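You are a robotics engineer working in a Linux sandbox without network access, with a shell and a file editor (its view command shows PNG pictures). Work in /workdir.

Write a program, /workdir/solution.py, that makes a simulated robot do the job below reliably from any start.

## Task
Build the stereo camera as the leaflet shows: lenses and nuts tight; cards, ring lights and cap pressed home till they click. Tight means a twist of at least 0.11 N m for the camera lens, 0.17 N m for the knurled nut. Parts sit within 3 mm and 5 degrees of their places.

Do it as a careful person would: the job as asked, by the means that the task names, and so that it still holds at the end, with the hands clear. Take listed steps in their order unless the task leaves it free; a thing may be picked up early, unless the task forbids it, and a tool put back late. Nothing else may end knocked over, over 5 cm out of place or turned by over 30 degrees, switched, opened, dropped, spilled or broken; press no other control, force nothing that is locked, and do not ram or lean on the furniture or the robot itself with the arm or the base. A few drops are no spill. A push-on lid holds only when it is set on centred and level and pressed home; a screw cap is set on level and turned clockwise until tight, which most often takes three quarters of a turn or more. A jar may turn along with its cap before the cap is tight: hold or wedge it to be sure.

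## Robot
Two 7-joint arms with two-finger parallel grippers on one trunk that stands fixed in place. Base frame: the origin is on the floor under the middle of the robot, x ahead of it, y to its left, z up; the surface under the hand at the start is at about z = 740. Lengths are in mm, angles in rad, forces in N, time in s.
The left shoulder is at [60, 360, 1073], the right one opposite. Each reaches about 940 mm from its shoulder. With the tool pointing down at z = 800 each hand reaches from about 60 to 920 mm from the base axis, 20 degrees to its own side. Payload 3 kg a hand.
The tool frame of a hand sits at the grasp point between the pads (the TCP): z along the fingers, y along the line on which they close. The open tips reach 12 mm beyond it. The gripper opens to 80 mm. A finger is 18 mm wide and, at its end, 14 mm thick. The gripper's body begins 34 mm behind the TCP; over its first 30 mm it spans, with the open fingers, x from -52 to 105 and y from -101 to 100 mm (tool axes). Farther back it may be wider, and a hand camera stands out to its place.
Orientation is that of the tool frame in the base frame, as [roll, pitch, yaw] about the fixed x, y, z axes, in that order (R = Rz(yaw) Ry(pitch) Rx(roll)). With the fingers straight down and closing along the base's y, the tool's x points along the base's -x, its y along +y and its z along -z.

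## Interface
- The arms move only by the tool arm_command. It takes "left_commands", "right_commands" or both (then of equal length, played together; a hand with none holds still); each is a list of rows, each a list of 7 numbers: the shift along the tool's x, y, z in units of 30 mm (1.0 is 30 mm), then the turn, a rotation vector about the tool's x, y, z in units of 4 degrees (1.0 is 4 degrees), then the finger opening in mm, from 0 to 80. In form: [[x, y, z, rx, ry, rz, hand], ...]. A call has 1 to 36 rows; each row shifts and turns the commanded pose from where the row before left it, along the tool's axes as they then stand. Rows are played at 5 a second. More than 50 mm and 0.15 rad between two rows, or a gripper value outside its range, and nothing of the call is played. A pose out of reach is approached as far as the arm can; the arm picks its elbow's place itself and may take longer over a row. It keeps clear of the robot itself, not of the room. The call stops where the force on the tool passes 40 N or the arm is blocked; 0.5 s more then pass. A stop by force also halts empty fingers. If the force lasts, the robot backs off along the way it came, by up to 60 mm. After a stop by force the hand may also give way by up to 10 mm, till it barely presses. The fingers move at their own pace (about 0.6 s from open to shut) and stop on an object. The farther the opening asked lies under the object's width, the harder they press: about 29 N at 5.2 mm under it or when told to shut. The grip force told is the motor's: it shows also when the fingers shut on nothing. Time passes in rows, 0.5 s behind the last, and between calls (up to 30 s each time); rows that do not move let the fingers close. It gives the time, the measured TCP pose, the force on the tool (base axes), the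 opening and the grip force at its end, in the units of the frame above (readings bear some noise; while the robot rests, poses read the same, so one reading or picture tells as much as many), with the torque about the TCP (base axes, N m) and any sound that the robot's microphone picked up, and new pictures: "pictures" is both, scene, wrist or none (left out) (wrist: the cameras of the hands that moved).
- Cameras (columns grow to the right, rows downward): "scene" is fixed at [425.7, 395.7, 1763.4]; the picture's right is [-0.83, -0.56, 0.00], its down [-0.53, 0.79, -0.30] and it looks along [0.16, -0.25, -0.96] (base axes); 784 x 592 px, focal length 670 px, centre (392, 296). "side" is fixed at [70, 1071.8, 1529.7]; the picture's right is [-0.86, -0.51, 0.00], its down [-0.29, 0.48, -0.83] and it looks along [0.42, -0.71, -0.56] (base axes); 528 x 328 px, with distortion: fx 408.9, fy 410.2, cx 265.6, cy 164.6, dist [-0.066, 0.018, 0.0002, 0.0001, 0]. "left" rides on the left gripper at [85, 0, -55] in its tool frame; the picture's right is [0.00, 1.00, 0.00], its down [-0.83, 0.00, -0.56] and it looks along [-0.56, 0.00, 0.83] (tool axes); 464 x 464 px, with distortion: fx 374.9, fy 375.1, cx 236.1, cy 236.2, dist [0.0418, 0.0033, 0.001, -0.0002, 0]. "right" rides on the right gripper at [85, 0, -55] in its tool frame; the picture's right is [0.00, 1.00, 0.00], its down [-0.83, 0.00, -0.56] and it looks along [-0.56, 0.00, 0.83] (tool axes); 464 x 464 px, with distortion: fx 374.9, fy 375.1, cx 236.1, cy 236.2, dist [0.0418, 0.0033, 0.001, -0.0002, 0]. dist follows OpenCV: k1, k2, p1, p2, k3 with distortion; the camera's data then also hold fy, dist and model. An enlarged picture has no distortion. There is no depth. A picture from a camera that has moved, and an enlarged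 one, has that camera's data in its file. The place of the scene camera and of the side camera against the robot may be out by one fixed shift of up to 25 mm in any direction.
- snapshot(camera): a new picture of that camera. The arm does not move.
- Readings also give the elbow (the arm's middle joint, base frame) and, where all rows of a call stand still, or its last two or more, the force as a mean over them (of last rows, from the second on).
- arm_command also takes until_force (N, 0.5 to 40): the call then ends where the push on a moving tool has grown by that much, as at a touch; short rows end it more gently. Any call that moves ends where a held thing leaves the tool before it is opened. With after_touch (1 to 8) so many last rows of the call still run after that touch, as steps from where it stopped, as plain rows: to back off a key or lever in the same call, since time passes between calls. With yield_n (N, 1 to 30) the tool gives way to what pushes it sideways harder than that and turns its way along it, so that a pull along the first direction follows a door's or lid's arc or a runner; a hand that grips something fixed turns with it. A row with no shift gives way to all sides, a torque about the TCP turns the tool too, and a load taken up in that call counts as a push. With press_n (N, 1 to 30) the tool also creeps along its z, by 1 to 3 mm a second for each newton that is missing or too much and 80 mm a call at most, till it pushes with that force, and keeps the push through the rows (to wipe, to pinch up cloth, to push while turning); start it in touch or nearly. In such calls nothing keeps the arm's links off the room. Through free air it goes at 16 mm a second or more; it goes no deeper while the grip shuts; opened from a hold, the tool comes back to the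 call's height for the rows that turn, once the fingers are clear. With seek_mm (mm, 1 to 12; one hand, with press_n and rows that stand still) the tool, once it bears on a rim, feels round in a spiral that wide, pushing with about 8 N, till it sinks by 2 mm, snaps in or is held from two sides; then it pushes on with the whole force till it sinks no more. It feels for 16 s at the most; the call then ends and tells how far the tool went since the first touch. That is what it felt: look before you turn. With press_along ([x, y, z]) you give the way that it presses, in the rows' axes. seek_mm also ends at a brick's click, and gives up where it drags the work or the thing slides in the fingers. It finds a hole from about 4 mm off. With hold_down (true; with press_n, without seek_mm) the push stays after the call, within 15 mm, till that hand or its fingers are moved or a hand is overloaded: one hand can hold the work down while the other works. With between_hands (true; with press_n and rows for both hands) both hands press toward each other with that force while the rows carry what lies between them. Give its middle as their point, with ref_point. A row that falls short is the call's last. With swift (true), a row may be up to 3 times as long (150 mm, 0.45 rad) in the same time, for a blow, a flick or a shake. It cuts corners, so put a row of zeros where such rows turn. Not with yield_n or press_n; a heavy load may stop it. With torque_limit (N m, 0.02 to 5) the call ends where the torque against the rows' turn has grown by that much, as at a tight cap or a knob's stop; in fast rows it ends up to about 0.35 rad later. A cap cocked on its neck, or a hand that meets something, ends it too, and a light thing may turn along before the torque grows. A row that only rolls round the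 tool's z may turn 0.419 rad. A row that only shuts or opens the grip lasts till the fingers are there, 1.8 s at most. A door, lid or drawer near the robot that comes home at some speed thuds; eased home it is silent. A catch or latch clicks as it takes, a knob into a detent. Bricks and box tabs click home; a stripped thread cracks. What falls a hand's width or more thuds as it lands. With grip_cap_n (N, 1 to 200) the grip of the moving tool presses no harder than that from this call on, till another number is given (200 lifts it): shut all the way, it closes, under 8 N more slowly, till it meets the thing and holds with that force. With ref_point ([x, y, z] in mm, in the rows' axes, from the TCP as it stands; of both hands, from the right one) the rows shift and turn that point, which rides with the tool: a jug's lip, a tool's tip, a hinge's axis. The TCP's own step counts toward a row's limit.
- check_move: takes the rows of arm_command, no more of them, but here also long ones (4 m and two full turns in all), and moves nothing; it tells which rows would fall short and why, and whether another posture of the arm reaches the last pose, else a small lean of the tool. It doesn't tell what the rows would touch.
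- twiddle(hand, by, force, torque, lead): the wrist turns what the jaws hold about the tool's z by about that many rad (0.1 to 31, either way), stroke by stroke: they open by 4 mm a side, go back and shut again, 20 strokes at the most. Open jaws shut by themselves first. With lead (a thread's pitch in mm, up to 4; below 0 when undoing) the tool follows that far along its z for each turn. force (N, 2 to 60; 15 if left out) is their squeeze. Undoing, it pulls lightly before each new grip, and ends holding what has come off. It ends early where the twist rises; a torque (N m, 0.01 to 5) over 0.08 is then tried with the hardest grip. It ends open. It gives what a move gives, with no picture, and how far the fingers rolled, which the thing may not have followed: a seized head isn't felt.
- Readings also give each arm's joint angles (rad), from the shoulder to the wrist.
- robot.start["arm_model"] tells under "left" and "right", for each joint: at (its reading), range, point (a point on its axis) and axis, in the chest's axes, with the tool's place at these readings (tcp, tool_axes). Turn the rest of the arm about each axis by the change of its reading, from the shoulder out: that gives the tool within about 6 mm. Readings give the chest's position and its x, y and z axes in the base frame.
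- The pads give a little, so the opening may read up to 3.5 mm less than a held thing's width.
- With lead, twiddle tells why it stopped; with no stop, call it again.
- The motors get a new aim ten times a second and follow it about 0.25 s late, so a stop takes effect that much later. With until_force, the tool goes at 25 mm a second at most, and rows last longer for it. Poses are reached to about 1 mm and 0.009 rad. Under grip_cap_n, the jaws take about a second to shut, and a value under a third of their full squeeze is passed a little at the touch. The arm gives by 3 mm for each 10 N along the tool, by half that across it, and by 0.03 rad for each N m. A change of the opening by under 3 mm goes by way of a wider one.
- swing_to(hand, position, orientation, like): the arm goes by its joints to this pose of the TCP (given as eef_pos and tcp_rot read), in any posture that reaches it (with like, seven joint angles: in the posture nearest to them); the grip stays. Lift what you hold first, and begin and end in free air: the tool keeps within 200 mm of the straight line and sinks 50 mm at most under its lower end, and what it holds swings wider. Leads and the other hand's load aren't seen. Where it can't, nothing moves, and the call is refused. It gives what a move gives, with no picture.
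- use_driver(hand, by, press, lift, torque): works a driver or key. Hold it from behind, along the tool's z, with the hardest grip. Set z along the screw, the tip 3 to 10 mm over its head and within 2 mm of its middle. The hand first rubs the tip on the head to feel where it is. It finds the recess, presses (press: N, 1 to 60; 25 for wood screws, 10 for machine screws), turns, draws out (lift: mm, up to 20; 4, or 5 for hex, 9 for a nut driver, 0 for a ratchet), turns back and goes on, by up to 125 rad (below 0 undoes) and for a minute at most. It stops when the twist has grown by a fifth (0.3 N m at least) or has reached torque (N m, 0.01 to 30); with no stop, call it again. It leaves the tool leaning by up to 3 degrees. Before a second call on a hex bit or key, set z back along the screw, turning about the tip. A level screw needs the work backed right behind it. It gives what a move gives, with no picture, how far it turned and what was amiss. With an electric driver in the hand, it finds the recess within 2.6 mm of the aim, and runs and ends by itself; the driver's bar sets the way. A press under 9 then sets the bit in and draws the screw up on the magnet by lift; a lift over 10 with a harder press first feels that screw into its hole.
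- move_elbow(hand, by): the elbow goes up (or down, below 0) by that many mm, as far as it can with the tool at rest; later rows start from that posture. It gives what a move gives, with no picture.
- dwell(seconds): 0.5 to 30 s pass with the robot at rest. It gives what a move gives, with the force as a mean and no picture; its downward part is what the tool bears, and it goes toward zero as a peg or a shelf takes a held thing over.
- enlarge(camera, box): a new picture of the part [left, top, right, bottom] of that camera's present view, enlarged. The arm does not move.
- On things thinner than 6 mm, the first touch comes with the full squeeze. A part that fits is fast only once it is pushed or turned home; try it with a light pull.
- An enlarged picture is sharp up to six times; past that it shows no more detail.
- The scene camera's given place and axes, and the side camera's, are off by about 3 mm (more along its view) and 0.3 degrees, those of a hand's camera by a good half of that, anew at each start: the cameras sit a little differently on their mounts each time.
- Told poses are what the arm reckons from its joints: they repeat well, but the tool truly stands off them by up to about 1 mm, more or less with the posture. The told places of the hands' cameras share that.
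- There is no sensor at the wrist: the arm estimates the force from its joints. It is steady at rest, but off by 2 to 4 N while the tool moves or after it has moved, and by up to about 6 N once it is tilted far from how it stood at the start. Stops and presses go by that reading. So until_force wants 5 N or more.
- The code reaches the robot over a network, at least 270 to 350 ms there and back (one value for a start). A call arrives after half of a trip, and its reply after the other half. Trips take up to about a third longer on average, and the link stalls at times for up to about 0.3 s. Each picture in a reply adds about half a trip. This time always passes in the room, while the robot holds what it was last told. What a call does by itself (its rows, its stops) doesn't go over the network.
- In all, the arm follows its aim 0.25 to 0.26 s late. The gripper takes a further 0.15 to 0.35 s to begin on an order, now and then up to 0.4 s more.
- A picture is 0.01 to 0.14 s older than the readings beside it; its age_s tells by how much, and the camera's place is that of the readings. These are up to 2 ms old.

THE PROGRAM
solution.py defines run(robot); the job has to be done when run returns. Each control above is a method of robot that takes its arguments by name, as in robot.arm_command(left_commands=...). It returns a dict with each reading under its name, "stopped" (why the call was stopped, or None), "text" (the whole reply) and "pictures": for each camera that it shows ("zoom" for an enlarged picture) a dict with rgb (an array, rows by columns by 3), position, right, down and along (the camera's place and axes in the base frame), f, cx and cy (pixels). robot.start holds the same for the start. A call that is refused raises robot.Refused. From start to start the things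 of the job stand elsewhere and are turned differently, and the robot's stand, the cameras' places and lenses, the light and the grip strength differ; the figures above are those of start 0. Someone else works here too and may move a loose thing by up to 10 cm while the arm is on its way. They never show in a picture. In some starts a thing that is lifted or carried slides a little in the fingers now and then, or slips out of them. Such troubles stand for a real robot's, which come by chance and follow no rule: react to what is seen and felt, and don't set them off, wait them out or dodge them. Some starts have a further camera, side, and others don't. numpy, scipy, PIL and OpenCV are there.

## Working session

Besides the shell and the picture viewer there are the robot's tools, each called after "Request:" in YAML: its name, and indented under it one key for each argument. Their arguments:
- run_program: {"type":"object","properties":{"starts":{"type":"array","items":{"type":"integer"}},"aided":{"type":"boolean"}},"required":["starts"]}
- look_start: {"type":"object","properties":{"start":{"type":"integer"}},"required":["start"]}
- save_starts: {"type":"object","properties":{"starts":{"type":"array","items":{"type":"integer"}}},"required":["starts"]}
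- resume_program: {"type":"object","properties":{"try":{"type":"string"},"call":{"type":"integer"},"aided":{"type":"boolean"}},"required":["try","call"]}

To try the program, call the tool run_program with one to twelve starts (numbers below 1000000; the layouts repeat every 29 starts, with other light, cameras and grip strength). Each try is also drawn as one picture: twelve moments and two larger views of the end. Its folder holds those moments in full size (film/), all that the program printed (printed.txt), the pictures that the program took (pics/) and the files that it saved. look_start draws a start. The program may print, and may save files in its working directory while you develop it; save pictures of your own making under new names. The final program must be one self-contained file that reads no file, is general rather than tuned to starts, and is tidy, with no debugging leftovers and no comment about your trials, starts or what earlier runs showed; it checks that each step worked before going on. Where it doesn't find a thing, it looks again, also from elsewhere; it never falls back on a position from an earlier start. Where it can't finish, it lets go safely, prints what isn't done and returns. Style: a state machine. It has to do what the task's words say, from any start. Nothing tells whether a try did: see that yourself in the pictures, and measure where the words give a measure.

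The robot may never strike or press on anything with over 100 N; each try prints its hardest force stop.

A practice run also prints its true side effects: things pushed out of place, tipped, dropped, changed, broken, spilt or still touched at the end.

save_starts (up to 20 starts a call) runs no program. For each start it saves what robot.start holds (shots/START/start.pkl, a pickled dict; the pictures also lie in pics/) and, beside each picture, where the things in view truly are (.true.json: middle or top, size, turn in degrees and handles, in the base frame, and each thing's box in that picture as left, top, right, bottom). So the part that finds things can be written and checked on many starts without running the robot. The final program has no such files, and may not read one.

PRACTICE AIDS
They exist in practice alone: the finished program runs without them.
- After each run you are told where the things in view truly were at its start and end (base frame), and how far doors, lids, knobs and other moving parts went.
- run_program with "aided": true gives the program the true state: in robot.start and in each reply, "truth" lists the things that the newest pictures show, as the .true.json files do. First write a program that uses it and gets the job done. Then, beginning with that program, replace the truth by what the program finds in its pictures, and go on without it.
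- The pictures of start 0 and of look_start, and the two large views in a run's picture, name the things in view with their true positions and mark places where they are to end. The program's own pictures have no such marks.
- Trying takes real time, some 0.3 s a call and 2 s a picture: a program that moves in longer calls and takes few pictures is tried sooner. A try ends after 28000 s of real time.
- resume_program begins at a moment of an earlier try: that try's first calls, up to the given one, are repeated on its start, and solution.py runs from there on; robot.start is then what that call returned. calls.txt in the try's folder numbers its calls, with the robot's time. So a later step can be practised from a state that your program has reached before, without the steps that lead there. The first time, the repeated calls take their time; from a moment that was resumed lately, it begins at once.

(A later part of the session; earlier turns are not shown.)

```bash
cd /workdir && cat src/a_shapes.py src/d_arm.py
```

```text
"""Builds the stereo camera of the leaflet.

The hand cameras find every part by its colour and then fit a model of its shape to the edges in
the picture. A planner picks hand, wrist turn and lean for each part so that the hand stays clear
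of everything else, and a state machine works through the leaflet, checking each step.
Lengths are in mm, angles in degrees and forces in N, all in the robot's base frame.
"""
from collections import Counter
from contextlib import suppress
from dataclasses import dataclass
from functools import lru_cache
from itertools import product

import cv2
import numpy as np
from scipy.spatial.transform import Rotation

# ---------------------------------------------------------------------------------------------
# Shapes
# ---------------------------------------------------------------------------------------------

TABLE = 740.0
X, Y, Z = np.eye(3)

PALETTE = {
    'table': (80, 128, 165), 'hand': (0, 0, 0), 'grey': (190, 194, 190), 'white': (225, 226, 215),
    'slate': (115, 120, 120), 'black': (32, 36, 40), 'red': (205, 38, 36), 'wine': (80, 32, 36),
    'gold': (190, 160, 65), 'yellow': (230, 192, 22), 'orange': (228, 118, 40),
    'green': (48, 150, 76), 'blue': (42, 100, 195), 'navy': (36, 52, 98),
    'purple': (112, 72, 185), 'smoke': (50, 44, 66), 'rust': (150, 68, 18),
}
COLOURS = list(PALETTE)


def unit(vector):
    return vector / np.maximum(np.linalg.norm(vector, axis=-1, keepdims=True), 1e-9)


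def turn(axis, degrees):
    return Rotation.from_rotvec(np.radians(degrees) * np.asarray(axis, float)).as_matrix()


def wrap(angle, period=360.0):
    return (angle + period / 2) % period - period / 2


@dataclass
class Solid:
    """An upright prism, round or square, that may have a hole of the same form through it."""
    colour: str
    is_round: bool
    centre: np.ndarray
    half: np.ndarray
    hole: np.ndarray

    def _span(self, origin, rays, half):
        """Where rays enter and leave the endless prism of this half size."""
        if self.is_round:
            a = (rays[:, :2] ** 2).sum(1) + 1e-12
            b = rays[:, :2] @ origin[:2]
            square = b * b - a * (origin[:2] @ origin[:2] - half[0] ** 2)
            root = np.sqrt(np.maximum(square, 0))
            return np.where(square > 0, (-b - root) / a, np.inf), (root - b) / a
        middle, width = -origin[:2] / rays[:, :2], half[:2] / np.abs(rays[:, :2])
        return (middle - width).max(1), (middle + width).min(1)

    def hit(self, origin, rays):
        """How far each ray goes before it meets the solid."""
        origin = origin - self.centre
        middle, width = -origin[2] / rays[:, 2], self.half[2] / np.abs(rays[:, 2])
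        enter, leave = self._span(origin, rays, self.half)
        enter, leave = np.maximum(enter, middle - width), np.minimum(leave, middle + width)
        if self.hole.any():
            near, far = self._span(origin, rays, self.hole)
            enter = np.where((near < enter) & (enter < far), far, enter)
        return np.where((enter < leave) & (enter > 0), enter, np.inf)

    def distance(self, points):
        """How far points are from the solid, taken as filled; below zero inside it."""
        off = np.abs(points - self.centre)
        if self.is_round:
            off = np.c_[np.hypot(off[:, 0], off[:, 1]), off[:, 2]] - self.half[1:]
        else:
            off = off - self.half
        return np.linalg.norm(np.maximum(off, 0), axis=1) + np.minimum(off.max(1), 0)

    def grown(self, pad):
        return Solid(self.colour, self.is_round, self.centre, self.half + pad, np.zeros(2))

    def corners(self):
        """Points that span the solid."""
        a = np.linspace(0, 2 * np.pi, 16, False)
        ring = np.c_[np.cos(a), np.sin(a)] if self.is_round else product((1, -1), repeat=2)
        return self.centre + self.half * [[x, y, z] for x, y in ring for z in (1, -1)]

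    def edges(self, eye, step):
        """Points and directions along all lines that can show as an edge from `eye`."""
        lines, points, tangents = [], [], []
        for half in (self.half[:2], self.hole) if self.hole.any() else (self.half[:2],):
            for z in (-self.half[2], self.half[2]):
                if self.is_round:
                    a = np.linspace(0, 2 * np.pi, max(10, int(6.3 * half[0] / step)), False)
                    points.append(np.c_[half[0] * np.cos(a), half[0] * np.sin(a), z + 0 * a])
                    tangents.append(np.c_[-np.sin(a), np.cos(a), 0 * a])
                else:
                    ring = np.array([[1, 1, 1], [-1, 1, 1], [-1, -1, 1], [1, -1, 1]]) * [*half, z]
                    lines += zip(ring, np.roll(ring, 1, axis=0))
        if self.is_round:
            dx, dy = (eye - self.centre)[:2]
            spread = np.arccos(min(1.0, self.half[0] / (np.hypot(dx, dy) + 1e-9)))
            a = np.arctan2(dy, dx) + np.array([spread, -spread])
            posts = self.half[0] * np.c_[np.cos(a), np.sin(a)]
        else:
            posts = self.half[:2] * list(product((1, -1), repeat=2))
        lines += [(np.r_[p, -self.half[2]], np.r_[p, self.half[2]]) for p in posts]
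        for start, end in lines:
            count = int(np.linalg.norm(end - start) / step)
            points.append(start + np.outer((np.arange(count) + 0.5) / max(count, 1), end - start))
            tangents.append(np.tile(unit(end - start), (count, 1)))
        return np.vstack(points) + self.centre, np.vstack(tangents)


def block(colour, length, width, low, high, x=0.0, y=0.0, hole=(0, 0)):
    return Solid(colour, False, np.array([x, y, (low + high) / 2]),
                 np.array([length, width, high - low]) / 2, np.array(hole) / 2)


def tube(colour, diameter, low, high, x=0.0, bore=0.0):
    return Solid(colour, True, np.array([x, 0, (low + high) / 2]),
                 np.array([diameter, diameter, high - low]) / 2, np.array([bore, bore]) / 2)


def card(colour):
    chips = [block('black', 10.2, 11.2, z, z + 11.2, y=y) for z in (15.3, 31.5) for y in (-8.6, 8.6)]
    return [block(colour, 10, 37.5, 10, 48), block('gold', 5.5, 27, 0, 10), *chips]


def window(x, length, bore, collar):
    """A stretch of the hood's roof with a round hole in it."""
    return [block('yellow', length, 54, 74, 78, x, hole=(bore, bore)),
            tube('yellow', collar, 74, 78, x, bore)]


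# Each shape stands on z = 0. The base's x runs along it, from the green slot to the blue one.
SHAPES = {
    'base': [block('grey', 320, 74.6, 0, 12), block('black', 31.8, 42, 12, 22, hole=(25, 35)),
             block('green', 11.4, 34.5, 12, 22, -37.5), block('blue', 11.4, 34.5, 12, 22, 37.5),
             *(block('black', 37.8, 37.8, 12, 22, x, hole=(31, 31)) for x in (-75, 75)),
             *(tube('grey', 6, 12, 24.5, x) for x in (-141, 141))],
    'holder': [block('slate', 110, 50, 0, 5),
               *(block('slate', 12.5, 34.5, 5, 15, x) for x in (-30, 30))],
    'green card': card('green'),
    'blue card': card('blue'),
    'projector': [block('gold', 23.4, 33.8, 0, 45.6), tube('black', 17.6, 45.6, 61.8),
                  tube('wine', 12, 61, 61.9)],
    'cube': [block('red', 29.6, 29.6, 0, 31), tube('grey', 28, 31, 37.6, bore=21),
             tube('red', 21, 31, 37.5, bore=20.8)],
    'lens': [tube('grey', 20, 0, 5.2), tube('black', 29.5, 5.2, 31.2),
             tube('white', 29.6, 24.8, 27.2), tube('navy', 21.6, 30, 31.3)],
    'hood': [block('yellow', 310, 41, 0, 5), block('yellow', 210, 54, 0, 74, hole=(204, 48)),
             block('black', 204, 48, 5, 70), *window(0, 90, 13, 20), tube('yellow', 20, 78, 84, 0, 13),
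             *window(-75, 60, 23.5, 42), tube('yellow', 42, 78, 84, -75, 35),
             *window(75, 60, 23.5, 42), tube('yellow', 42, 78, 84, 75, 35)],
    'nut': [tube('grey', 15.5, 0, 4), tube('grey', 24.4, 4, 16), tube('black', 6.5, -0.1, 16.1)],
    'filter': [tube('purple', 33.3, 0, 14.2, bore=26.5), tube('smoke', 26.5, 0.1, 14.1)],
    'ring light': [tube('white', 54, 0, 17.8, bore=27.4), tube('black', 27.4, 17, 17.7),
                   tube('slate', 42.4, -0.1, 1)],
    'cap': [tube('orange', 29.6, 0, 14.9), tube('rust', 23, -0.1, 1)],
}


# How well it is known where and how a thing lies.
GUESSED, PRESUMED, EXAMINED = range(3)


@dataclass(eq=False)
class Thing:
    """A set of solids somewhere in the room."""
    kind: str
    position: np.ndarray
    axes: np.ndarray
    solids: list = None
    certainty: int = PRESUMED

    def __post_init__(self):
        self.solids = self.solids or SHAPES[self.kind]
        low = np.min([s.centre - s.half for s in self.solids], axis=0)
        high = np.max([s.centre + s.half for s in self.solids], axis=0)
        self.bounds = Solid('', False, (low + high) / 2, (high - low) / 2, np.zeros(2))

    @property
    def yaw(self):
        return np.degrees(np.arctan2(self.axes[1, 0], self.axes[0, 0]))

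    @property
    def middle(self):
        return self.to_room(self.bounds.centre)

    @property
    def body(self):
        return max(self.solids, key=lambda solid: np.prod(solid.half))

    @property
    def lean(self):
        return np.degrees(np.arccos(np.clip(self.axes[2, 2], -1, 1)))

    @property
    def is_round(self):
        return all(solid.is_round for solid in self.solids)

    @property
    def looks_round(self):
        """Whether a turn about the vertical leaves it as it is."""
        return self.is_round and abs(self.axes[2, 2]) > 0.99

    def to_room(self, points):
        return np.asarray(points, float) @ self.axes.T + self.position

    def to_own(self, points):
        return (points - self.position) @ self.axes

    def placed(self, position, axes):
        return Thing(self.kind, np.array(position, float), axes, self.solids)

    def copy(self):
        return self.placed(self.position, self.axes)

    def shift(self, twist, pivot):
        """Moves it by twist[:3] and turns it by the rotation vector twist[3:] about `pivot`."""
        rotation = Rotation.from_rotvec(twist[3:]).as_matrix()
        self.position = pivot + rotation @ (self.position - pivot) + twist[:3]
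        self.axes = rotation @ self.axes

    def outline(self, step=6.0):
        return self.to_room(np.vstack([s.edges(X * 1e3, step)[0] for s in self.solids]))

    def corners(self):
        return self.to_room(np.vstack([solid.corners() for solid in self.solids]))

    def distance(self, points):
        own = self.to_own(points)
        return np.min([solid.distance(own) for solid in self.solids], axis=0)


def standing(kind, x, y, yaw=0.0, z=TABLE):
    return Thing(kind, np.array([x, y, z], float), turn(Z, yaw))


def without(things, *some):
    return [thing for thing in things if thing not in some]


def fingers(opening, pad=0.0):
    """The two fingers in the tool frame, each grown by `pad` on all sides."""
    return [block('hand', length + 2 * pad, outer - inner + 2 * pad, low - pad, high + pad,
                  y=side * (opening + inner + outer) / 2)
            for side in (-1, 1)
            for length, inner, outer, low, high in (
                (18, 0, 14.5, -7, 12), (20, 8, 21, -13, -7), (22, 11, 26.5, -34, -13))]


HAND_BODY = [block('hand', 40, 206, -112, -34), block('hand', 24, 32, -82, -46, x=-40),
             block('hand', 36, 28, -82, -48, x=90), block('hand', 90, 180, -190, -108)]


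# ---------------------------------------------------------------------------------------------
# The arms
# ---------------------------------------------------------------------------------------------
# A pose is [x, y, z, yaw, tilt, roll]. At zero angles the fingers point down and close along y,
# with the camera on the robot's side. A tilt above zero raises the camera.

# Paces, in mm and degrees a row.
SWIFT, STEADY, LADEN, GUARDED, CREEP = (70, 16), (45, 8), (34, 8), (5, 4), (2, 2)
UPPER_ARM, FOREARM, FULL_STRETCH = 326.5, 392.5, 719.0
MISHAPS = ('left the tool', 'passed its limit', 'blocked')


class Setback(Exception):
    """A step did not go as planned."""


class OutOfReach(Setback):
    """An arm did not get to where it was sent."""


def tool_axes(poses):
    angles = np.asarray(poses)[..., [3, 5, 4]] + [0, 0, 180]
    return Rotation.from_euler('ZXY', angles, degrees=True).as_matrix()


def pose_from(position, axes, near_yaw):
    yaw, roll, tilt = Rotation.from_matrix(axes).as_euler('ZXY', degrees=True)
    return np.r_[position, near_yaw + wrap(yaw - near_yaw), wrap(tilt - 180), roll]


def at_height(pose, z):
    return np.r_[pose[:2], z, pose[3:]]


def in_tool(thing, pose):
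    axes = tool_axes(pose)
    return thing.placed((thing.position - pose[:3]) @ axes, axes.T @ thing.axes)


def in_room(load, pose):
    axes = tool_axes(pose)
    return load.placed(pose[:3] + axes @ load.position, axes @ load.axes)


def turned_about(pose, centre, degrees):
    """The pose after a turn about the vertical through `centre`."""
    place = centre[:2] + turn(Z, degrees)[:2, :2] @ (pose[:2] - centre[:2])
    return np.r_[place, pose[2], pose[3] + degrees, pose[4:]]


class Arm:
    """One arm: collects rows, plays them, and keeps track of its pose and of what it holds."""

    def __init__(self, robot, side):
        self.robot, self.side, self.reply = robot, side, robot.start
        self.sign = 1 if side == 'left' else -1
        self.shoulder = np.array(robot.start['chest position']) + [60, 360 * self.sign, 0]
        self.twist_range = (-164 - 45 * self.sign, 164 - 45 * self.sign)
        self.rows, self.opening, self.clicked = [], 80.0, False
        self.mount, self.load = None, None
        self.take_bearings()

    def take_bearings(self):
        """Reads the pose afresh, counting the turns of the wrist from its last joint."""
        twist = self.sign * np.degrees(self.reading('joint angles')[6])
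        self.pose = np.array([0, 0, 0, self.bearing(self.reading('eef_pos')) + twist, 0, 0])
        self.pose = self.measured

    def reading(self, name):
        return np.array(self.reply[f'{self.side}_{name}'], float)

    def grips(self, width):
        return abs(self.reading('grip_width') - width) < 2.5 and self.reading('grip_force') > 3

    @property
    def measured(self):
        axes = Rotation.from_euler('xyz', self.reading('tcp_rot')).as_matrix()
        return pose_from(self.reading('eef_pos'), axes, self.pose[3])

    @property
    def held(self):
        return in_room(self.load, self.measured)

    def pose_for(self, target, near):
        """The pose, close to `near`, that has the load upright at a target."""
        axes = tool_axes(near)
        axes = Rotation.from_rotvec(np.cross(axes @ self.load.axes[:, 2], Z)).as_matrix() @ axes
        if target.kind in SYMMETRY:
            yaw = self.load.placed(target.position, axes @ self.load.axes).yaw
            axes = turn(Z, wrap(target.yaw - yaw, min(SYMMETRY[target.kind], 180))) @ axes
        return pose_from(target.position - axes @ self.load.position, axes, near[3])

    def bearing(self, points):
        off = points[..., :2] - self.shoulder[:2]
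        return np.degrees(np.arctan2(off[..., 1], off[..., 0]))

    def posture(self, poses):
        """For each pose: how far the arm is stretched, how far its wrist is twisted, where that is."""
        axes = tool_axes(poses)
        flange = poses[:, :3] - 207 * axes[:, :, 2] - self.shoulder

        def outward(forearm):
            return unit(forearm - axes[:, :, 2] * (forearm * axes[:, :, 2]).sum(1, keepdims=True))

        wrist = flange - 88 * outward(flange)
        stretch, along = np.linalg.norm(wrist, axis=1), unit(wrist)
        bend = ((stretch ** 2 + FOREARM ** 2 - UPPER_ARM ** 2) / (2 * stretch * FOREARM)).clip(-1, 1)
        away = outward(along * bend[:, None]
                       - unit(Z - along * along[:, 2:]) * np.sqrt(1 - bend ** 2)[:, None])
        own, rough = np.einsum('ni,nij->nj', away, axes), poses[:, 3] - self.bearing(poses)
        twist = rough + wrap(np.degrees(np.arctan2(-own[:, 1], -own[:, 0])) - rough)
        return stretch, twist, self.shoulder + flange - 88 * away

    def drawn_in(self, poses):
        """The poses, those out of reach moved toward the shoulder."""
        poses = np.array(poses, float)
        for _ in range(4):
            excess = np.maximum(self.posture(poses)[0] - (FULL_STRETCH - 4), 0)
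            poses[:, :2] -= unit(poses[:, :2] - self.shoulder[:2]) * excess[:, None]
        return poses

    def to(self, goal, pace=STEADY):
        """Adds the rows that lead to a pose."""
        change = goal - self.pose
        count = max(np.linalg.norm(change[:3]) / pace[0], np.linalg.norm(change[3:]) / pace[1], 1)
        for pose in np.linspace(self.pose, goal, int(np.ceil(count - 1e-6)) + 1)[1:]:
            axes = tool_axes(self.pose)
            rotation = Rotation.from_matrix(axes.T @ tool_axes(pose)).as_rotvec(degrees=True)
            self.rows.append([*((pose - self.pose)[:3] @ axes / 30).tolist(),
                              *(rotation / 4).tolist(), self.opening])
            self.pose = pose
        return self

    def to_height(self, z, pace=STEADY):
        return self.to(at_height(self.pose, z), pace)

    def to_over(self, goal, height):
        """Moves level till it is over a pose, then down to `height` above it."""
        self.to(at_height(goal, self.pose[2]))
        self.to_height(min(self.pose[2], goal[2] + height), (25, 2)).play()

    def wait(self, count=1):
        self.rows += [[0.0] * 6 + [self.opening]] * count
        return self

    def grip(self, opening):
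        self.opening = float(np.clip(opening, 0, 80))
        return self.wait()

    def play(self, **options):
        """Plays the rows collected. Only a move that feels its way may stop early."""
        rows, self.rows = self.rows, []
        if 'press_n' in options:
            options['press_along'] = (-Z @ tool_axes(self.measured)).tolist()
        for first in range(0, len(rows), 36):
            self.reply = self.robot.arm_command(
                **{f'{self.side}_commands': rows[first:first + 36]}, **options)
            self.clicked |= any(line.startswith('heard') and ('snap' in line or 'click' in line)
                                for line in self.reply['text'].splitlines())
            if self.reply['stopped']:
                break
        feels = bool(options.keys() & {'until_force', 'press_n', 'torque_limit'})
        stopped, measured = self.reply['stopped'], self.measured
        if stopped or 'seek_mm' in options:
            self.pose = measured
        elif 'press_n' in options:
            self.pose[2] = measured[2] - 0.3 * options['press_n']
        elif not feels and (self.load or self.reading('grip_force') < 3):
            slack = np.array([0.8, 0.8, 0.8, 0.5, 0.5, 0.5])
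            self.pose = measured + np.clip(self.pose - measured, -slack, slack)
        if self.load and self.reading('grip_width') < 4:
            raise Setback(f'the {self.load.kind} has left the fingers')
        if stopped and (not feels or any(word in stopped for word in MISHAPS)):
            raise Setback(f'the {self.side} arm was {stopped.split(";")[0]}')
        return bool(stopped)

    def twiddle(self, **options):
        """Turns what stands between the fingers. Tells whether it reached the torque asked for."""
        self.reply = self.robot.twiddle(hand=self.side, **options)
        self.opening = float(self.reading('grip_width'))
        self.take_bearings()
        return 'torque asked' in (self.reply['stopped'] or '')

    @property
    def is_wound(self):
        """Whether the joints that turn about the arm's length have drifted far from their middle."""
        return np.abs(self.reading('joint angles')[[0, 2, 4]]).max() > 1.5

    def unwind(self, pose):
        """Swings to a pose in free air, in the posture that the arm began with."""
        self.reply = self.robot.swing_to(
            hand=self.side, position=pose[:3].tolist(),
            orientation=Rotation.from_matrix(tool_axes(pose)).as_euler('xyz').tolist(),
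            like=list(self.robot.start[f'{self.side}_joint angles']))
        self.take_bearings()

    def reaches(self, poses):
        """Asks the robot whether the arm could go through these poses from where it stands."""
        start = self.pose
        for pose in poses:
            self.to(pose, (200, 30))
        rows, self.rows, self.pose = self.rows[:36], [], start
        reply = self.robot.check_move(**{f'{self.side}_commands': rows})
        return 'would fall short' not in reply['text']

    def look(self):
        """A new picture of the hand's camera."""
        width = self.robot.start['pictures'][self.side]['rgb'].shape[1]
        picture = self.robot.enlarge(camera=self.side, box=[0, 0, width, width])['pictures']['zoom']
        pose = self.measured
        hand = Thing('hand', pose[:3], tool_axes(pose), fingers(float(self.reading('grip_width')), 1))
        return View(picture, hand, np.zeros(6) if self.mount is None else self.mount)
```

```bash
cd /workdir && cat src/e_plan.py
```

```text
# ---------------------------------------------------------------------------------------------
# Planning
# ---------------------------------------------------------------------------------------------

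@dataclass(frozen=True)
class Grip:
    """A way to hold a part."""
    width: float                # between the pads
    tips: float                 # height of the fingertips above its foot
    period: float = 15          # the hand may be turned by any multiple of this
    across: float = 0           # yaw of the hand against the part
    tilts: tuple = (0, 10, -10, 18, -18, 26, -26, 33, -33)

    def pose(self, thing, yaw, tilt):
        drop = 12 * np.cos(np.radians(tilt)) + 9 * abs(np.sin(np.radians(tilt)))
        return np.array([*thing.position[:2], thing.position[2] + self.tips + drop, yaw, tilt, 0])


@dataclass(frozen=True)
class Seating:
    """How a kind of part goes into the camera."""
    height: float               # of its foot above the table once it is home
    depth: float                # how far above that it may first bear on a rim
    entered: float = 2.5        # within this of home, it has passed that rim
    host: str = 'base'          # what it sits in
    clicks: bool = False


@dataclass(frozen=True)
class Thread:
    """How a part is screwed on."""
    travel: float
    pitch: float
    torque: float               # N m to tighten it with
    stroke: float               # degrees that the hand turns from where it sets the part on
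    tilt: float


# The first grip seats a part. A second one, by a round top, only moves it about the table.
GRIPS = {
    'base': [Grip(74.8, 4, 180, tilts=(0, 10, -10, 18))],
    'green card': [Grip(9.7, 27, 180, across=90)],
    'blue card': [Grip(9.7, 27, 180, across=90)],
    'projector': [Grip(33.8, 25, 180), Grip(17.8, 47.5)],
    'cube': [Grip(29.7, 13, 90), Grip(28.0, 32)],
    'lens': [Grip(29.2, 20.5)],
    'hood': [Grip(53.8, 53, 180, tilts=(0, 10, 18)), Grip(20.0, 78.8)],
    'nut': [Grip(24.2, 2.5, 10)],
    'filter': [Grip(33.1, 6.5)],
    'ring light': [Grip(53.4, 3.5)],
    'cap': [Grip(29.0, 3)],
}
SEATINGS = {
    'green card': Seating(12, 10, 7.8, clicks=True),
    'blue card': Seating(12, 10, 7.8, clicks=True),
    'projector': Seating(12, 10),
    'cube': Seating(12, 10),
    'lens': Seating(45, 3, 1.5, 'cube'),
    'hood': Seating(12, 13),
    'nut': Seating(17, 2, 1.2),
    'filter': Seating(90, 6, 2.5, 'hood'),
    'ring light': Seating(90, 6, 4, 'hood', clicks=True),
    'cap': Seating(90, 6, 4, 'hood', clicks=True),
}
THREADS = {'lens': Thread(2.2, 0.75, 0.17, 80, 0), 'nut': Thread(6.0, 1.0, 0.19, 76, -26)}

WIDE, LOOSE = 13.0, 8.0         # how much wider than a part the fingers open to take it and to let go

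# The leaflet's steps: each part, and its place along the base.
STEPS = [('green card', -37.5), ('blue card', 37.5), ('projector', 0), ('cube', -75), ('cube', 75),
         ('lens', -75), ('lens', 75), ('hood', 0), ('nut', -141), ('nut', 141), ('filter', -75),
         ('filter', 75), ('ring light', -75), ('ring light', 75), ('cap', 0)]


def skin(solids, step):
    """Points spread over the faces of some blocks."""
    points = []
    for solid in solids:
        grid = np.array(list(product(*(np.linspace(-1, 1, int(2 * h / step) + 2) for h in solid.half))))
        points.append(solid.centre + grid[np.abs(grid).max(1) == 1] * solid.half)
    return np.vstack(points)


BODY_POINTS = skin(HAND_BODY, 20.0)
WRIST_POINTS = 62 * spread_directions(50)


@lru_cache(None)
def finger_points(opening):
    return skin(fingers(min(opening, 80)), 9.0)


class Ground:
    """A map of how high things stand on the table."""
    PITCH, CORNER, SHAPE = 2.0, np.array([200.0, -800.0]), (550, 900)

    def __init__(self, things):
        self.heights = np.full(self.SHAPE, TABLE, np.float32)
        hulls = [thing.to_room(solid.corners()) for thing in things for solid in thing.solids]
        for hull in sorted(hulls, key=lambda points: points[:, 2].max()):
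            cells = np.rint((hull[:, :2] - self.CORNER) / self.PITCH).astype(np.int32)
            cv2.fillConvexPoly(self.heights, cv2.convexHull(cells[:, ::-1].copy()), hull[:, 2].max())
        self.widened = {}

    def cells(self, points):
        index = np.rint((points[..., :2] - self.CORNER) / self.PITCH).astype(int)
        return index[..., 0].clip(0, self.SHAPE[0] - 1), index[..., 1].clip(0, self.SHAPE[1] - 1)

    def above(self, points, pad):
        """How far points are above all that is within `pad` of them."""
        if pad not in self.widened:
            size = 2 * round(pad / self.PITCH) + 1
            disc = cv2.getStructuringElement(cv2.MORPH_ELLIPSE, (size, size))
            self.widened[pad] = cv2.dilate(self.heights, disc)
        return points[..., 2] - self.widened[pad][self.cells(points)]

    def headroom(self, poses, points, pad):
        """For each pose, how far the lowest of these points of the tool is above the things."""
        points = poses[:, None, :3] + points @ tool_axes(poses).transpose(0, 2, 1)
        return self.above(points, pad).min(1)

    def shortfall(self, poses, opening):
        """How much higher each pose has to be for the hand to just clear everything."""
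        return np.maximum(1.5 - self.headroom(poses, finger_points(opening), 2),
                          4.5 - self.headroom(poses, BODY_POINTS, 6))

    def elbow_room(self, tabletop):
        """For each cell, how far it is from any thing and from the table's edge."""
        outline = cv2.convexHull(np.column_stack(self.cells(GRID[tabletop])[::-1]).astype(np.int32))
        free = cv2.fillConvexPoly(np.zeros(self.SHAPE, np.uint8), outline, 1)
        free[self.heights > TABLE + 1] = 0
        return cv2.distanceTransform(free, cv2.DIST_L2, 5) * self.PITCH


BARE_TABLE = Ground([])


def nominal_seat(base, step):
    kind, along = step
    return Thing(kind, base.to_room([along, 0, SEATINGS[kind].height]), base.axes)


def has_entered(part, seat):
    """Whether a part is in its seat, though perhaps not yet home."""
    play = THREADS[seat.kind].travel if seat.kind in THREADS else 0
    off = part.position - seat.position
    return (part.kind == seat.kind and part.lean < 5 and np.linalg.norm(off[:2]) < 3
            and -3 < off[2] < SEATINGS[seat.kind].entered + play
            and abs(wrap(part.yaw - seat.yaw, SYMMETRY.get(seat.kind, 1))) < 6)


@dataclass(eq=False)
class Move:
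    """One arm takes a part to a target: a seat in the camera, or a free place on the table."""
    arm: Arm
    width: float
    part: Thing
    pick: np.ndarray
    target: Thing
    place: np.ndarray
    cost: float
    is_step: bool = False
    is_tumble: bool = False     # the part is put down as planned and left to settle
    is_resumed: bool = False    # the part is in its seat already
    retries: int = 0

    @property
    def is_on_the_spot(self):
        return self.is_tumble and np.linalg.norm((self.place - self.pick)[:2]) < 40

    def undone(self):
        """The move that takes the part back to where it came from."""
        return Move(self.arm, self.width, self.part, self.place, self.part, self.pick, 0,
                    is_tumble=self.part.lean > 4, retries=3)


def cheapest(moves):
    return min(filter(None, moves), key=lambda move: move.cost, default=None)


# A part that lies on its side or upside down is taken with the hand tilted one way and put down
# with it tilted the other way. That turns it by a quarter, less a little that it falls by itself.

PICK_TILTS = (-38, -34, -30, -22, -12, 0, 12, 24, 36, 46, 51, 56, 62)
FALLS = (0, 4.5, 9)
RIMS = {'green card': 0, 'blue card': 0, 'projector': 5, 'cube': 11, 'lens': 7, 'nut': 5,
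        'filter': 14, 'ring light': 24, 'cap': 12}      # how far from its axis both ends are solid


@dataclass
class Pinch:
    """Two opposite sides of a part that the pads can close on, as the part lies."""
    width: float
    closing: np.ndarray
    face: np.ndarray            # the direction of a face that lies between these sides
    touch: np.ndarray           # points, midway between the sides, where they can be touched
    centre: np.ndarray


@dataclass
class Turning:
    """A way to take a part as it lies, and the tilt at which to put it down with `up` on top."""
    arm: Arm
    width: float
    pick: np.ndarray
    tilt: float
    up: np.ndarray              # in the part's axes
    is_exact: bool
    cost: float


def quarters(up):
    """How many quarter turns a part with this side up is from standing."""
    return round(1 - up[2])


def pinches(part):
    along, body = part.axes[:, 2], part.body
    level = unit(np.cross(along, Z)) if 1 < part.lean < 179 else part.axes[:, 0]
    steps = np.linspace(-1, 1, 17)[:, None]
    centre = part.to_room(body.centre)
    spine = centre + steps * body.half[2] * along
    if body.is_round:
        for angle in range(0, 180, 15):
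            yield Pinch(2 * body.half[0], turn(along, angle) @ level, along, spine, centre)
    else:
        for k in (0, 1):
            touch = spine + steps[:, None] * body.half[1 - k] * part.axes[:, 1 - k]
            yield Pinch(2 * body.half[k], part.axes[:, k], along, touch.reshape(-1, 3), centre)
    if part.kind in RIMS:
        up = top_face(part)
        rim = part.middle + RIMS[part.kind] * up
        yield Pinch(2 * part.bounds.half[2], along, up, rim + 2.5 * steps * up, rim)
    if part.kind == 'hood':
        collar = part.to_room([0, 0, 81]) + 3 * steps * along
        yield Pinch(20.0, part.axes[:, 0], along, collar, part.to_room([0, 0, 93.3]))


def pad_overlap(poses, touch):
    """For each pose, over what length the pads lie on the points where a part can be touched."""
    own = np.einsum('npi,nij->npj', touch - poses[:, None, :3], tool_axes(poses))
    on_pad = (np.abs(own[..., 0]) < 8.7) & (own[..., 2] > -7) & (own[..., 2] < 11.7)
    own = np.ma.array(own, mask=np.repeat(~on_pad[..., None], 3, axis=2))
    return np.linalg.norm((own.max(1) - own.min(1)).filled(0), axis=1)


class Planner:
    """Finds the next move toward getting a part into its seat."""

    def __init__(self, arms, loose, others, tabletop, failed):
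        self.arms, self.loose, self.others = arms, loose, others
        self.tabletop, self.failed = tabletop, failed
        self.inland = BARE_TABLE.elbow_room(tabletop)
        self.holds = lru_cache(16)(self._holds)

    def next_move(self, base, seat, is_empty):
        things = self.loose + self.others
        for part in self.loose:
            if has_entered(part, seat):
                return self.resumption(part, seat) or self.righting(part, things, seat)
        for part in self.loose:
            is_on_base = base.distance(part.outline() * [1, 1, 0] + TABLE * Z).min() < 0
            if part.lean > 4 or is_on_base and part.kind != seat.kind and part.position[2] > TABLE + 6:
                move = self.righting(part, things, seat) or self.clearing(
                    [part], lambda rest: self.righting(part, rest, seat))
                if move:
                    return move
        if is_empty and not np.isfinite(self.base_cost(base)):
            return self.base_move(base)
        parts = [part for part in self.loose if part.kind == seat.kind]
        return (self.fetch(seat, things)
                or self.clearing([seat] + parts, lambda rest: self.fetch(seat, rest))
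                or cheapest(self.righting(part, things, seat) for part in parts
                            if not self.can_pick(part, Ground(without(things, part)))))

    def strain(self, arm, poses, opening, ground, purpose):
        """How awkward each pose is; infinite where it is out of reach or would touch something."""
        stretch, twist, wrist = arm.posture(poses)
        stretch = np.maximum(stretch, arm.posture(poses + 90 * np.eye(6)[2])[0])
        twist = np.abs(twist - np.mean(arm.twist_range))
        costs = (0.003 * poses[:, 4] ** 2 + twist / 300
                 + 0.05 * np.maximum(stretch - 675, 0) + 0.1 * np.maximum(twist - 135, 0))
        for failed_arm, pose in self.failed:
            costs += 6 * (failed_arm is arm) * (np.abs(poses - pose).max(1) < 25)
        costs[(stretch > FULL_STRETCH - (12 if purpose == 'seat' else 6)) | (twist > 152)] = np.inf
        costs[ground.above(wrist[:, None] + WRIST_POINTS, 18).min(1) < 5] = np.inf
        open_ = np.isfinite(costs)
        if open_.any():
            tips, poses = finger_points(opening), poses[open_]
            clear = ((ground.headroom(poses, tips, 2) > -0.5)
                     & (ground.headroom(poses, BODY_POINTS, 6) > 4))
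            costs[open_] += (np.where(clear, 0, np.inf) + 2 * (ground.headroom(poses, tips, 8) < -0.5)
                             + 2 * (ground.headroom(poses, BODY_POINTS, 18) < 8))
        return costs

    # ----- Parts that stand -----

    def _holds(self, arm, grip, thing, ground, purpose):
        """The best poses to 'pick', 'put' or 'seat' a thing, with their costs.

        There is one for each way the thing can lie in the hand: tilt and yaw against the thing.
        """
        thread = THREADS.get(thing.kind) if purpose == 'seat' else None
        stroke = thread.stroke if thread else 0
        yaws = thing.yaw + grip.across + stroke / 2 + np.arange(-720, 720, grip.period)
        yaws = yaws[np.abs(yaws - arm.bearing(thing.position) - np.mean(arm.twist_range)) < 185]
        poses = np.array([grip.pose(thing, yaw, tilt) for yaw in yaws
                          for tilt in ([thread.tilt] if thread else grip.tilts)])
        opening = grip.width + (WIDE if purpose == 'pick' else LOOSE)
        costs = np.max([self.strain(arm, poses - back * np.eye(6)[3], opening, ground, purpose)
                        for back in np.linspace(0, stroke, 1 + int(stroke / 15))], axis=0)
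        best, symmetry = {}, min(SYMMETRY.get(thing.kind, 1), 180)
        for cost, pose in zip(costs, poses):
            lie = (pose[4], round(pose[3] - thing.yaw) % symmetry)
            if cost < best.get(lie, (np.inf,))[0]:
                best[lie] = (cost, pose)
        return best

    def can_pick(self, part, ground):
        return any(self.holds(arm, GRIPS[part.kind][0], part, ground, 'pick') for arm in self.arms)

    def seatings(self, seat, ground):
        return [(cost, arm, pose) for arm in self.arms
                for cost, pose in self.holds(arm, GRIPS[seat.kind][0], seat, ground, 'seat').values()]

    def seat_cost(self, seat, ground):
        return min((cost for cost, _, _ in self.seatings(seat, ground)), default=np.inf)

    def resumption(self, part, seat):
        """A move that takes hold of a part in its seat again, to fasten it."""
        ground = Ground(without(self.loose + self.others, part))
        return cheapest(Move(arm, GRIPS[part.kind][0].width, part,
                             np.r_[pose[:3] + part.position - seat.position, pose[3:]],
                             seat, pose, cost, is_step=True, is_resumed=True)
                        for cost, arm, pose in self.seatings(seat, ground))

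    def transfer(self, part, target, ground, is_step):
        """The best way for one arm to take a part to a target, if there is one."""
        moves, grips = [], GRIPS[part.kind]
        for arm, grip in product(self.arms, grips[:1] if is_step else grips):
            picks = self.holds(arm, grip, part, ground, 'pick')
            places = picks and self.holds(arm, grip, target, ground, 'seat' if is_step else 'put')
            for lie in picks.keys() & places.keys():
                (pick_cost, pick), (place_cost, place) = picks[lie], places[lie]
                cost = pick_cost + place_cost + 5 * (grip is not grips[0])
                moves.append(Move(arm, grip.width, part, pick, target, place, cost, is_step))
        return cheapest(moves)

    def free_places(self, thing, ground, toward):
        """Places on the table with room for a thing, the handiest first."""
        room, places = ground.elbow_room(self.tabletop), []
        spots = GRID[::6, ::6][self.tabletop[::6, ::6]]
        period = min(SYMMETRY.get(thing.kind, 1), 180)
        for yaw in thing.yaw + np.arange(0, period, 30):
            outline = standing(thing.kind, 0, 0, yaw).outline(12.0)[:, :2]
            margin = room[ground.cells(spots[:, None] + outline)].min(1)
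            costs = (np.linalg.norm(spots - toward, axis=1) - 4 * np.minimum(margin, 60)
                     + 0.2 * abs(wrap(yaw - thing.yaw, period)))
            places += [(cost, *spot, yaw) for cost, spot in zip(costs[margin > 22], spots[margin > 22])]
        return [standing(thing.kind, *place[1:]) for place in sorted(places)[:250]]

    def relocation(self, thing, rest, toward, follow_up):
        """A move of a thing to a free place, from where `follow_up` gives a finite further cost."""
        ground, moves = Ground(rest), []
        for place in self.free_places(thing, ground, toward):
            move = self.transfer(thing, place, ground, False)
            further = follow_up(place, ground) if move else np.inf
            if np.isfinite(further):
                move.cost += further + 8
                moves.append(move)
                if len(moves) == 6:
                    break
        return cheapest(moves)

    def fetch(self, seat, things):
        """A move that seats a part of the right kind, or hands it to where it can be fetched."""
        def onward(place, ground):
            move = self.transfer(place, seat, ground, True)
            return move.cost if move else np.inf

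        parts = [(part, Ground(without(things, part))) for part in things
                 if part.kind == seat.kind and part.lean <= 4 and part not in self.others]
        move = cheapest(self.transfer(part, seat, ground, True) for part, ground in parts)
        if move and move.cost < 15:
            return move
        middle = np.array([560.0, seat.position[1] / 2])
        return cheapest([move] + [self.relocation(part, without(things, part), middle, onward)
                                  for part, ground in parts if self.seatings(seat, ground)])

    def clearing(self, hemmed, plan):
        """A move that takes a loose thing away from some others, so that `plan` finds a move."""
        things = self.loose + self.others
        spots = np.array([thing.middle for thing in hemmed])
        near = sorted((thing for thing in self.loose if thing not in hemmed and thing.lean <= 4
                       and 'card' not in thing.kind and thing.distance(spots).min() < 150),
                      key=lambda thing: thing.distance(spots).min() - 2 * thing.bounds.half[2])
        if not near or not plan(without(things, *near)):
            return None
        for blocker in [thing for thing in near if plan(without(things, thing))] + near:
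            move = self.relocation(
                blocker, without(things, blocker), blocker.position[:2],
                lambda place, _: 0 if place.distance(spots).min() > 150 else np.inf)
            if move:
                return move
        return None

    def base_cost(self, base):
        """How awkward the most demanding steps are with the base standing so."""
        fixed = [thing for thing in self.others if thing.kind in ('holder', 'leaflet')]
        bare, hooded = Ground(fixed), Ground(fixed + [nominal_seat(base, ('hood', 0))])
        return sum(self.seat_cost(nominal_seat(base, step), hooded if step[0] == 'nut' else bare)
                   for step in STEPS if step[0] in ('lens', 'hood', 'nut'))

    def base_move(self, base):
        """A move of the base to where the arms can do every step."""
        return self.relocation(base, without(self.loose + self.others, base),
                               np.array([620.0, base.position[1] / 2]),
                               lambda place, _: self.base_cost(place))

    # ----- Parts that have fallen -----

    def turnings(self, part, ground):
        """The ways to take a part and put it down no farther from standing, the best first."""
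        found, now = [], quarters(top_face(part) @ part.axes)
        for pinch, side in product(pinches(part), (1, -1)):
            if pinch.width > 76 or abs(pinch.closing[2]) > 0.4:
                continue
            closing = side * pinch.closing
            yaw = np.degrees(np.arctan2(-closing[0], closing[1]))
            pose = np.r_[pinch.centre, yaw, 0, np.degrees(np.arcsin(closing[2]))]
            level, flank = tool_axes(pose), np.cross(closing, pinch.face)
            for up in (pinch.face, -pinch.face, flank, -flank):
                angle = np.degrees(np.arctan2(-up @ level[:, 0], -up @ level[:, 2]))
                if quarters(up @ part.axes) < now and abs(angle) < 105 or abs(angle) <= 45:
                    found += self.tiltings(part, ground, pinch, pose, up @ part.axes, angle)
        return sorted(found, key=lambda turning: turning.cost)

    def tiltings(self, part, ground, pinch, pose, up, angle):
        """The pairs of tilts with which one pinch can turn a part by `angle`."""
        is_card = 'card' in part.kind and not quarters(up)
        pairs = np.array([(tilt, tilt - angle - np.sign(tilt - angle) * fall, fall)
                          for tilt in PICK_TILTS for fall in FALLS
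                          if not fall or abs(angle) > 45 and not is_card])
        first, second, fall = pairs[(pairs[:, 1] > -46) & (pairs[:, 1] < 70)].T
        if not len(first):
            return []
        poses = pose + np.outer(first, np.eye(6)[4])
        axes, corners = tool_axes(poses), part.corners() - pinch.centre
        poses[:, :3] += axes[:, :, 2] * np.minimum((axes[:, :, 2] @ corners.T).min(1) + 30, 0)[:, None]
        landing = np.outer(second, np.eye(6)[4])
        vertical = np.einsum('nij,nj->ni', axes, tool_axes(landing)[:, 2])
        landing[:, 2] = (TABLE + ((poses[:, :3] - pinch.centre) * vertical).sum(1)
                         - (vertical @ corners.T).min(1) - 11 * is_card)
        poses[:, :3] += vertical * BARE_TABLE.shortfall(landing, pinch.width + LOOSE).clip(0)[:, None]
        poses[:, 2] += ground.shortfall(poses, pinch.width + WIDE).clip(0)
        overlap = pad_overlap(poses, pinch.touch)
        costs = (20 * quarters(up) + 0.5 * fall + 0.003 * second ** 2 + 0.15 * abs(pose[5])
                 + np.where(overlap > 3, 40 / overlap.clip(1, 14), np.inf))
        found = []
        for arm in self.arms:
            middle = arm.bearing(pose) + np.mean(arm.twist_range)
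            picks = poses + np.eye(6)[3] * (middle + wrap(pose[3] - middle) - pose[3])
            strains = costs + self.strain(arm, picks, pinch.width + WIDE, ground, 'pick')
            found += [Turning(arm, pinch.width - 0.2, picks[k], second[k], up, not fall[k], strains[k])
                      for k in np.argsort(strains)[:2] if np.isfinite(strains[k])]
        return found

    def landing(self, turning, part, ground, room):
        """The best places on the table at which a turning can end."""
        arm, pick, load = turning.arm, turning.pick, in_tool(part, turning.pick)
        spots = GRID[::8, ::8][self.tabletop[::8, ::8]]
        spots = np.vstack([pick[:2], spots])
        costs = (np.linalg.norm(spots - pick[:2], axis=1) / 60 - room[ground.cells(spots)].clip(0, 90) / 30
                 + np.abs(np.linalg.norm(spots - arm.shoulder[:2], axis=1) - 600).clip(100) / 40)
        costs[0] -= 2
        costs[self.inland[ground.cells(spots)] < 60] = np.inf
        some = np.argsort(costs)[:16]
        pose = np.array([0, 0, 0, 0, turning.tilt, 0])
        z = TABLE - in_room(load, pose).corners()[:, 2].min()
        poses = np.array([[*spot, z, pick[3] + swing, turning.tilt, 0]
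                          for spot in spots[some] for swing in range(-180, 181, 30)])
        costs = (np.repeat(costs[some], 13) + np.abs(poses[:, 3] - pick[3]) / 60 + turning.cost
                 + self.strain(arm, poses, turning.width + LOOSE, ground, 'put'))
        costs[ground.headroom(poses, load.outline(8.0), 12) < -1.5] = np.inf
        moves = []
        for k in np.argsort(costs)[:3]:
            held = in_room(load, poses[k])
            moves += [Move(arm, turning.width, part, pick, resting(held, held.axes @ turning.up),
                           poses[k], costs[k], is_tumble=True)] * bool(np.isfinite(costs[k]))
        return moves

    def slotting(self, turning, part, ground, seat):
        """Moves that turn a card straight into its slot, since it hardly stands by itself."""
        arm, load, poses = turning.arm, in_tool(part, turning.pick), []
        yaw = wrap(seat.yaw - in_room(load, np.array([0, 0, 0, 0, turning.tilt, 0])).yaw)
        for swing in (-360, -180, 0, 180, 360):
            pose = np.array([0, 0, 0, yaw + swing, turning.tilt, 0])
            poses.append(np.r_[seat.position - in_room(load, pose).position, pose[3:]])
        costs = self.strain(arm, np.array(poses), turning.width + LOOSE, ground, 'seat')
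        return [Move(arm, turning.width, part, turning.pick, seat, pose, turning.cost + cost - 12, True)
                for cost, pose in zip(costs, poses) if np.isfinite(cost)]

    def righting(self, part, things, seat):
        """A move that turns a part toward standing, or else takes it to where that can be done."""
        ground = Ground(without(things, part))
        return self.first_turn(part, ground, ground.elbow_room(self.tabletop), seat, 3)

    def first_turn(self, part, ground, room, seat, limit):
        """The first of some moves that stand a part up. It leaves fewer quarters than `limit`."""
        turnings = self.turnings(part, ground)
        for left in range(limit):
            moves = []
            for turning in [t for t in turnings if quarters(t.up) == left][:8]:
                moves += self.landing(turning, part, ground, room)
                if 'card' in part.kind and part.kind == seat.kind and not left:
                    moves += self.slotting(turning, part, ground, seat)
            for move in sorted(moves, key=lambda move: move.cost):
                if move.is_step or (self.first_turn(move.target, ground, room, seat, left) if left
                                    else self.can_pick(move.target, ground)):
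                    return move
        return None
```

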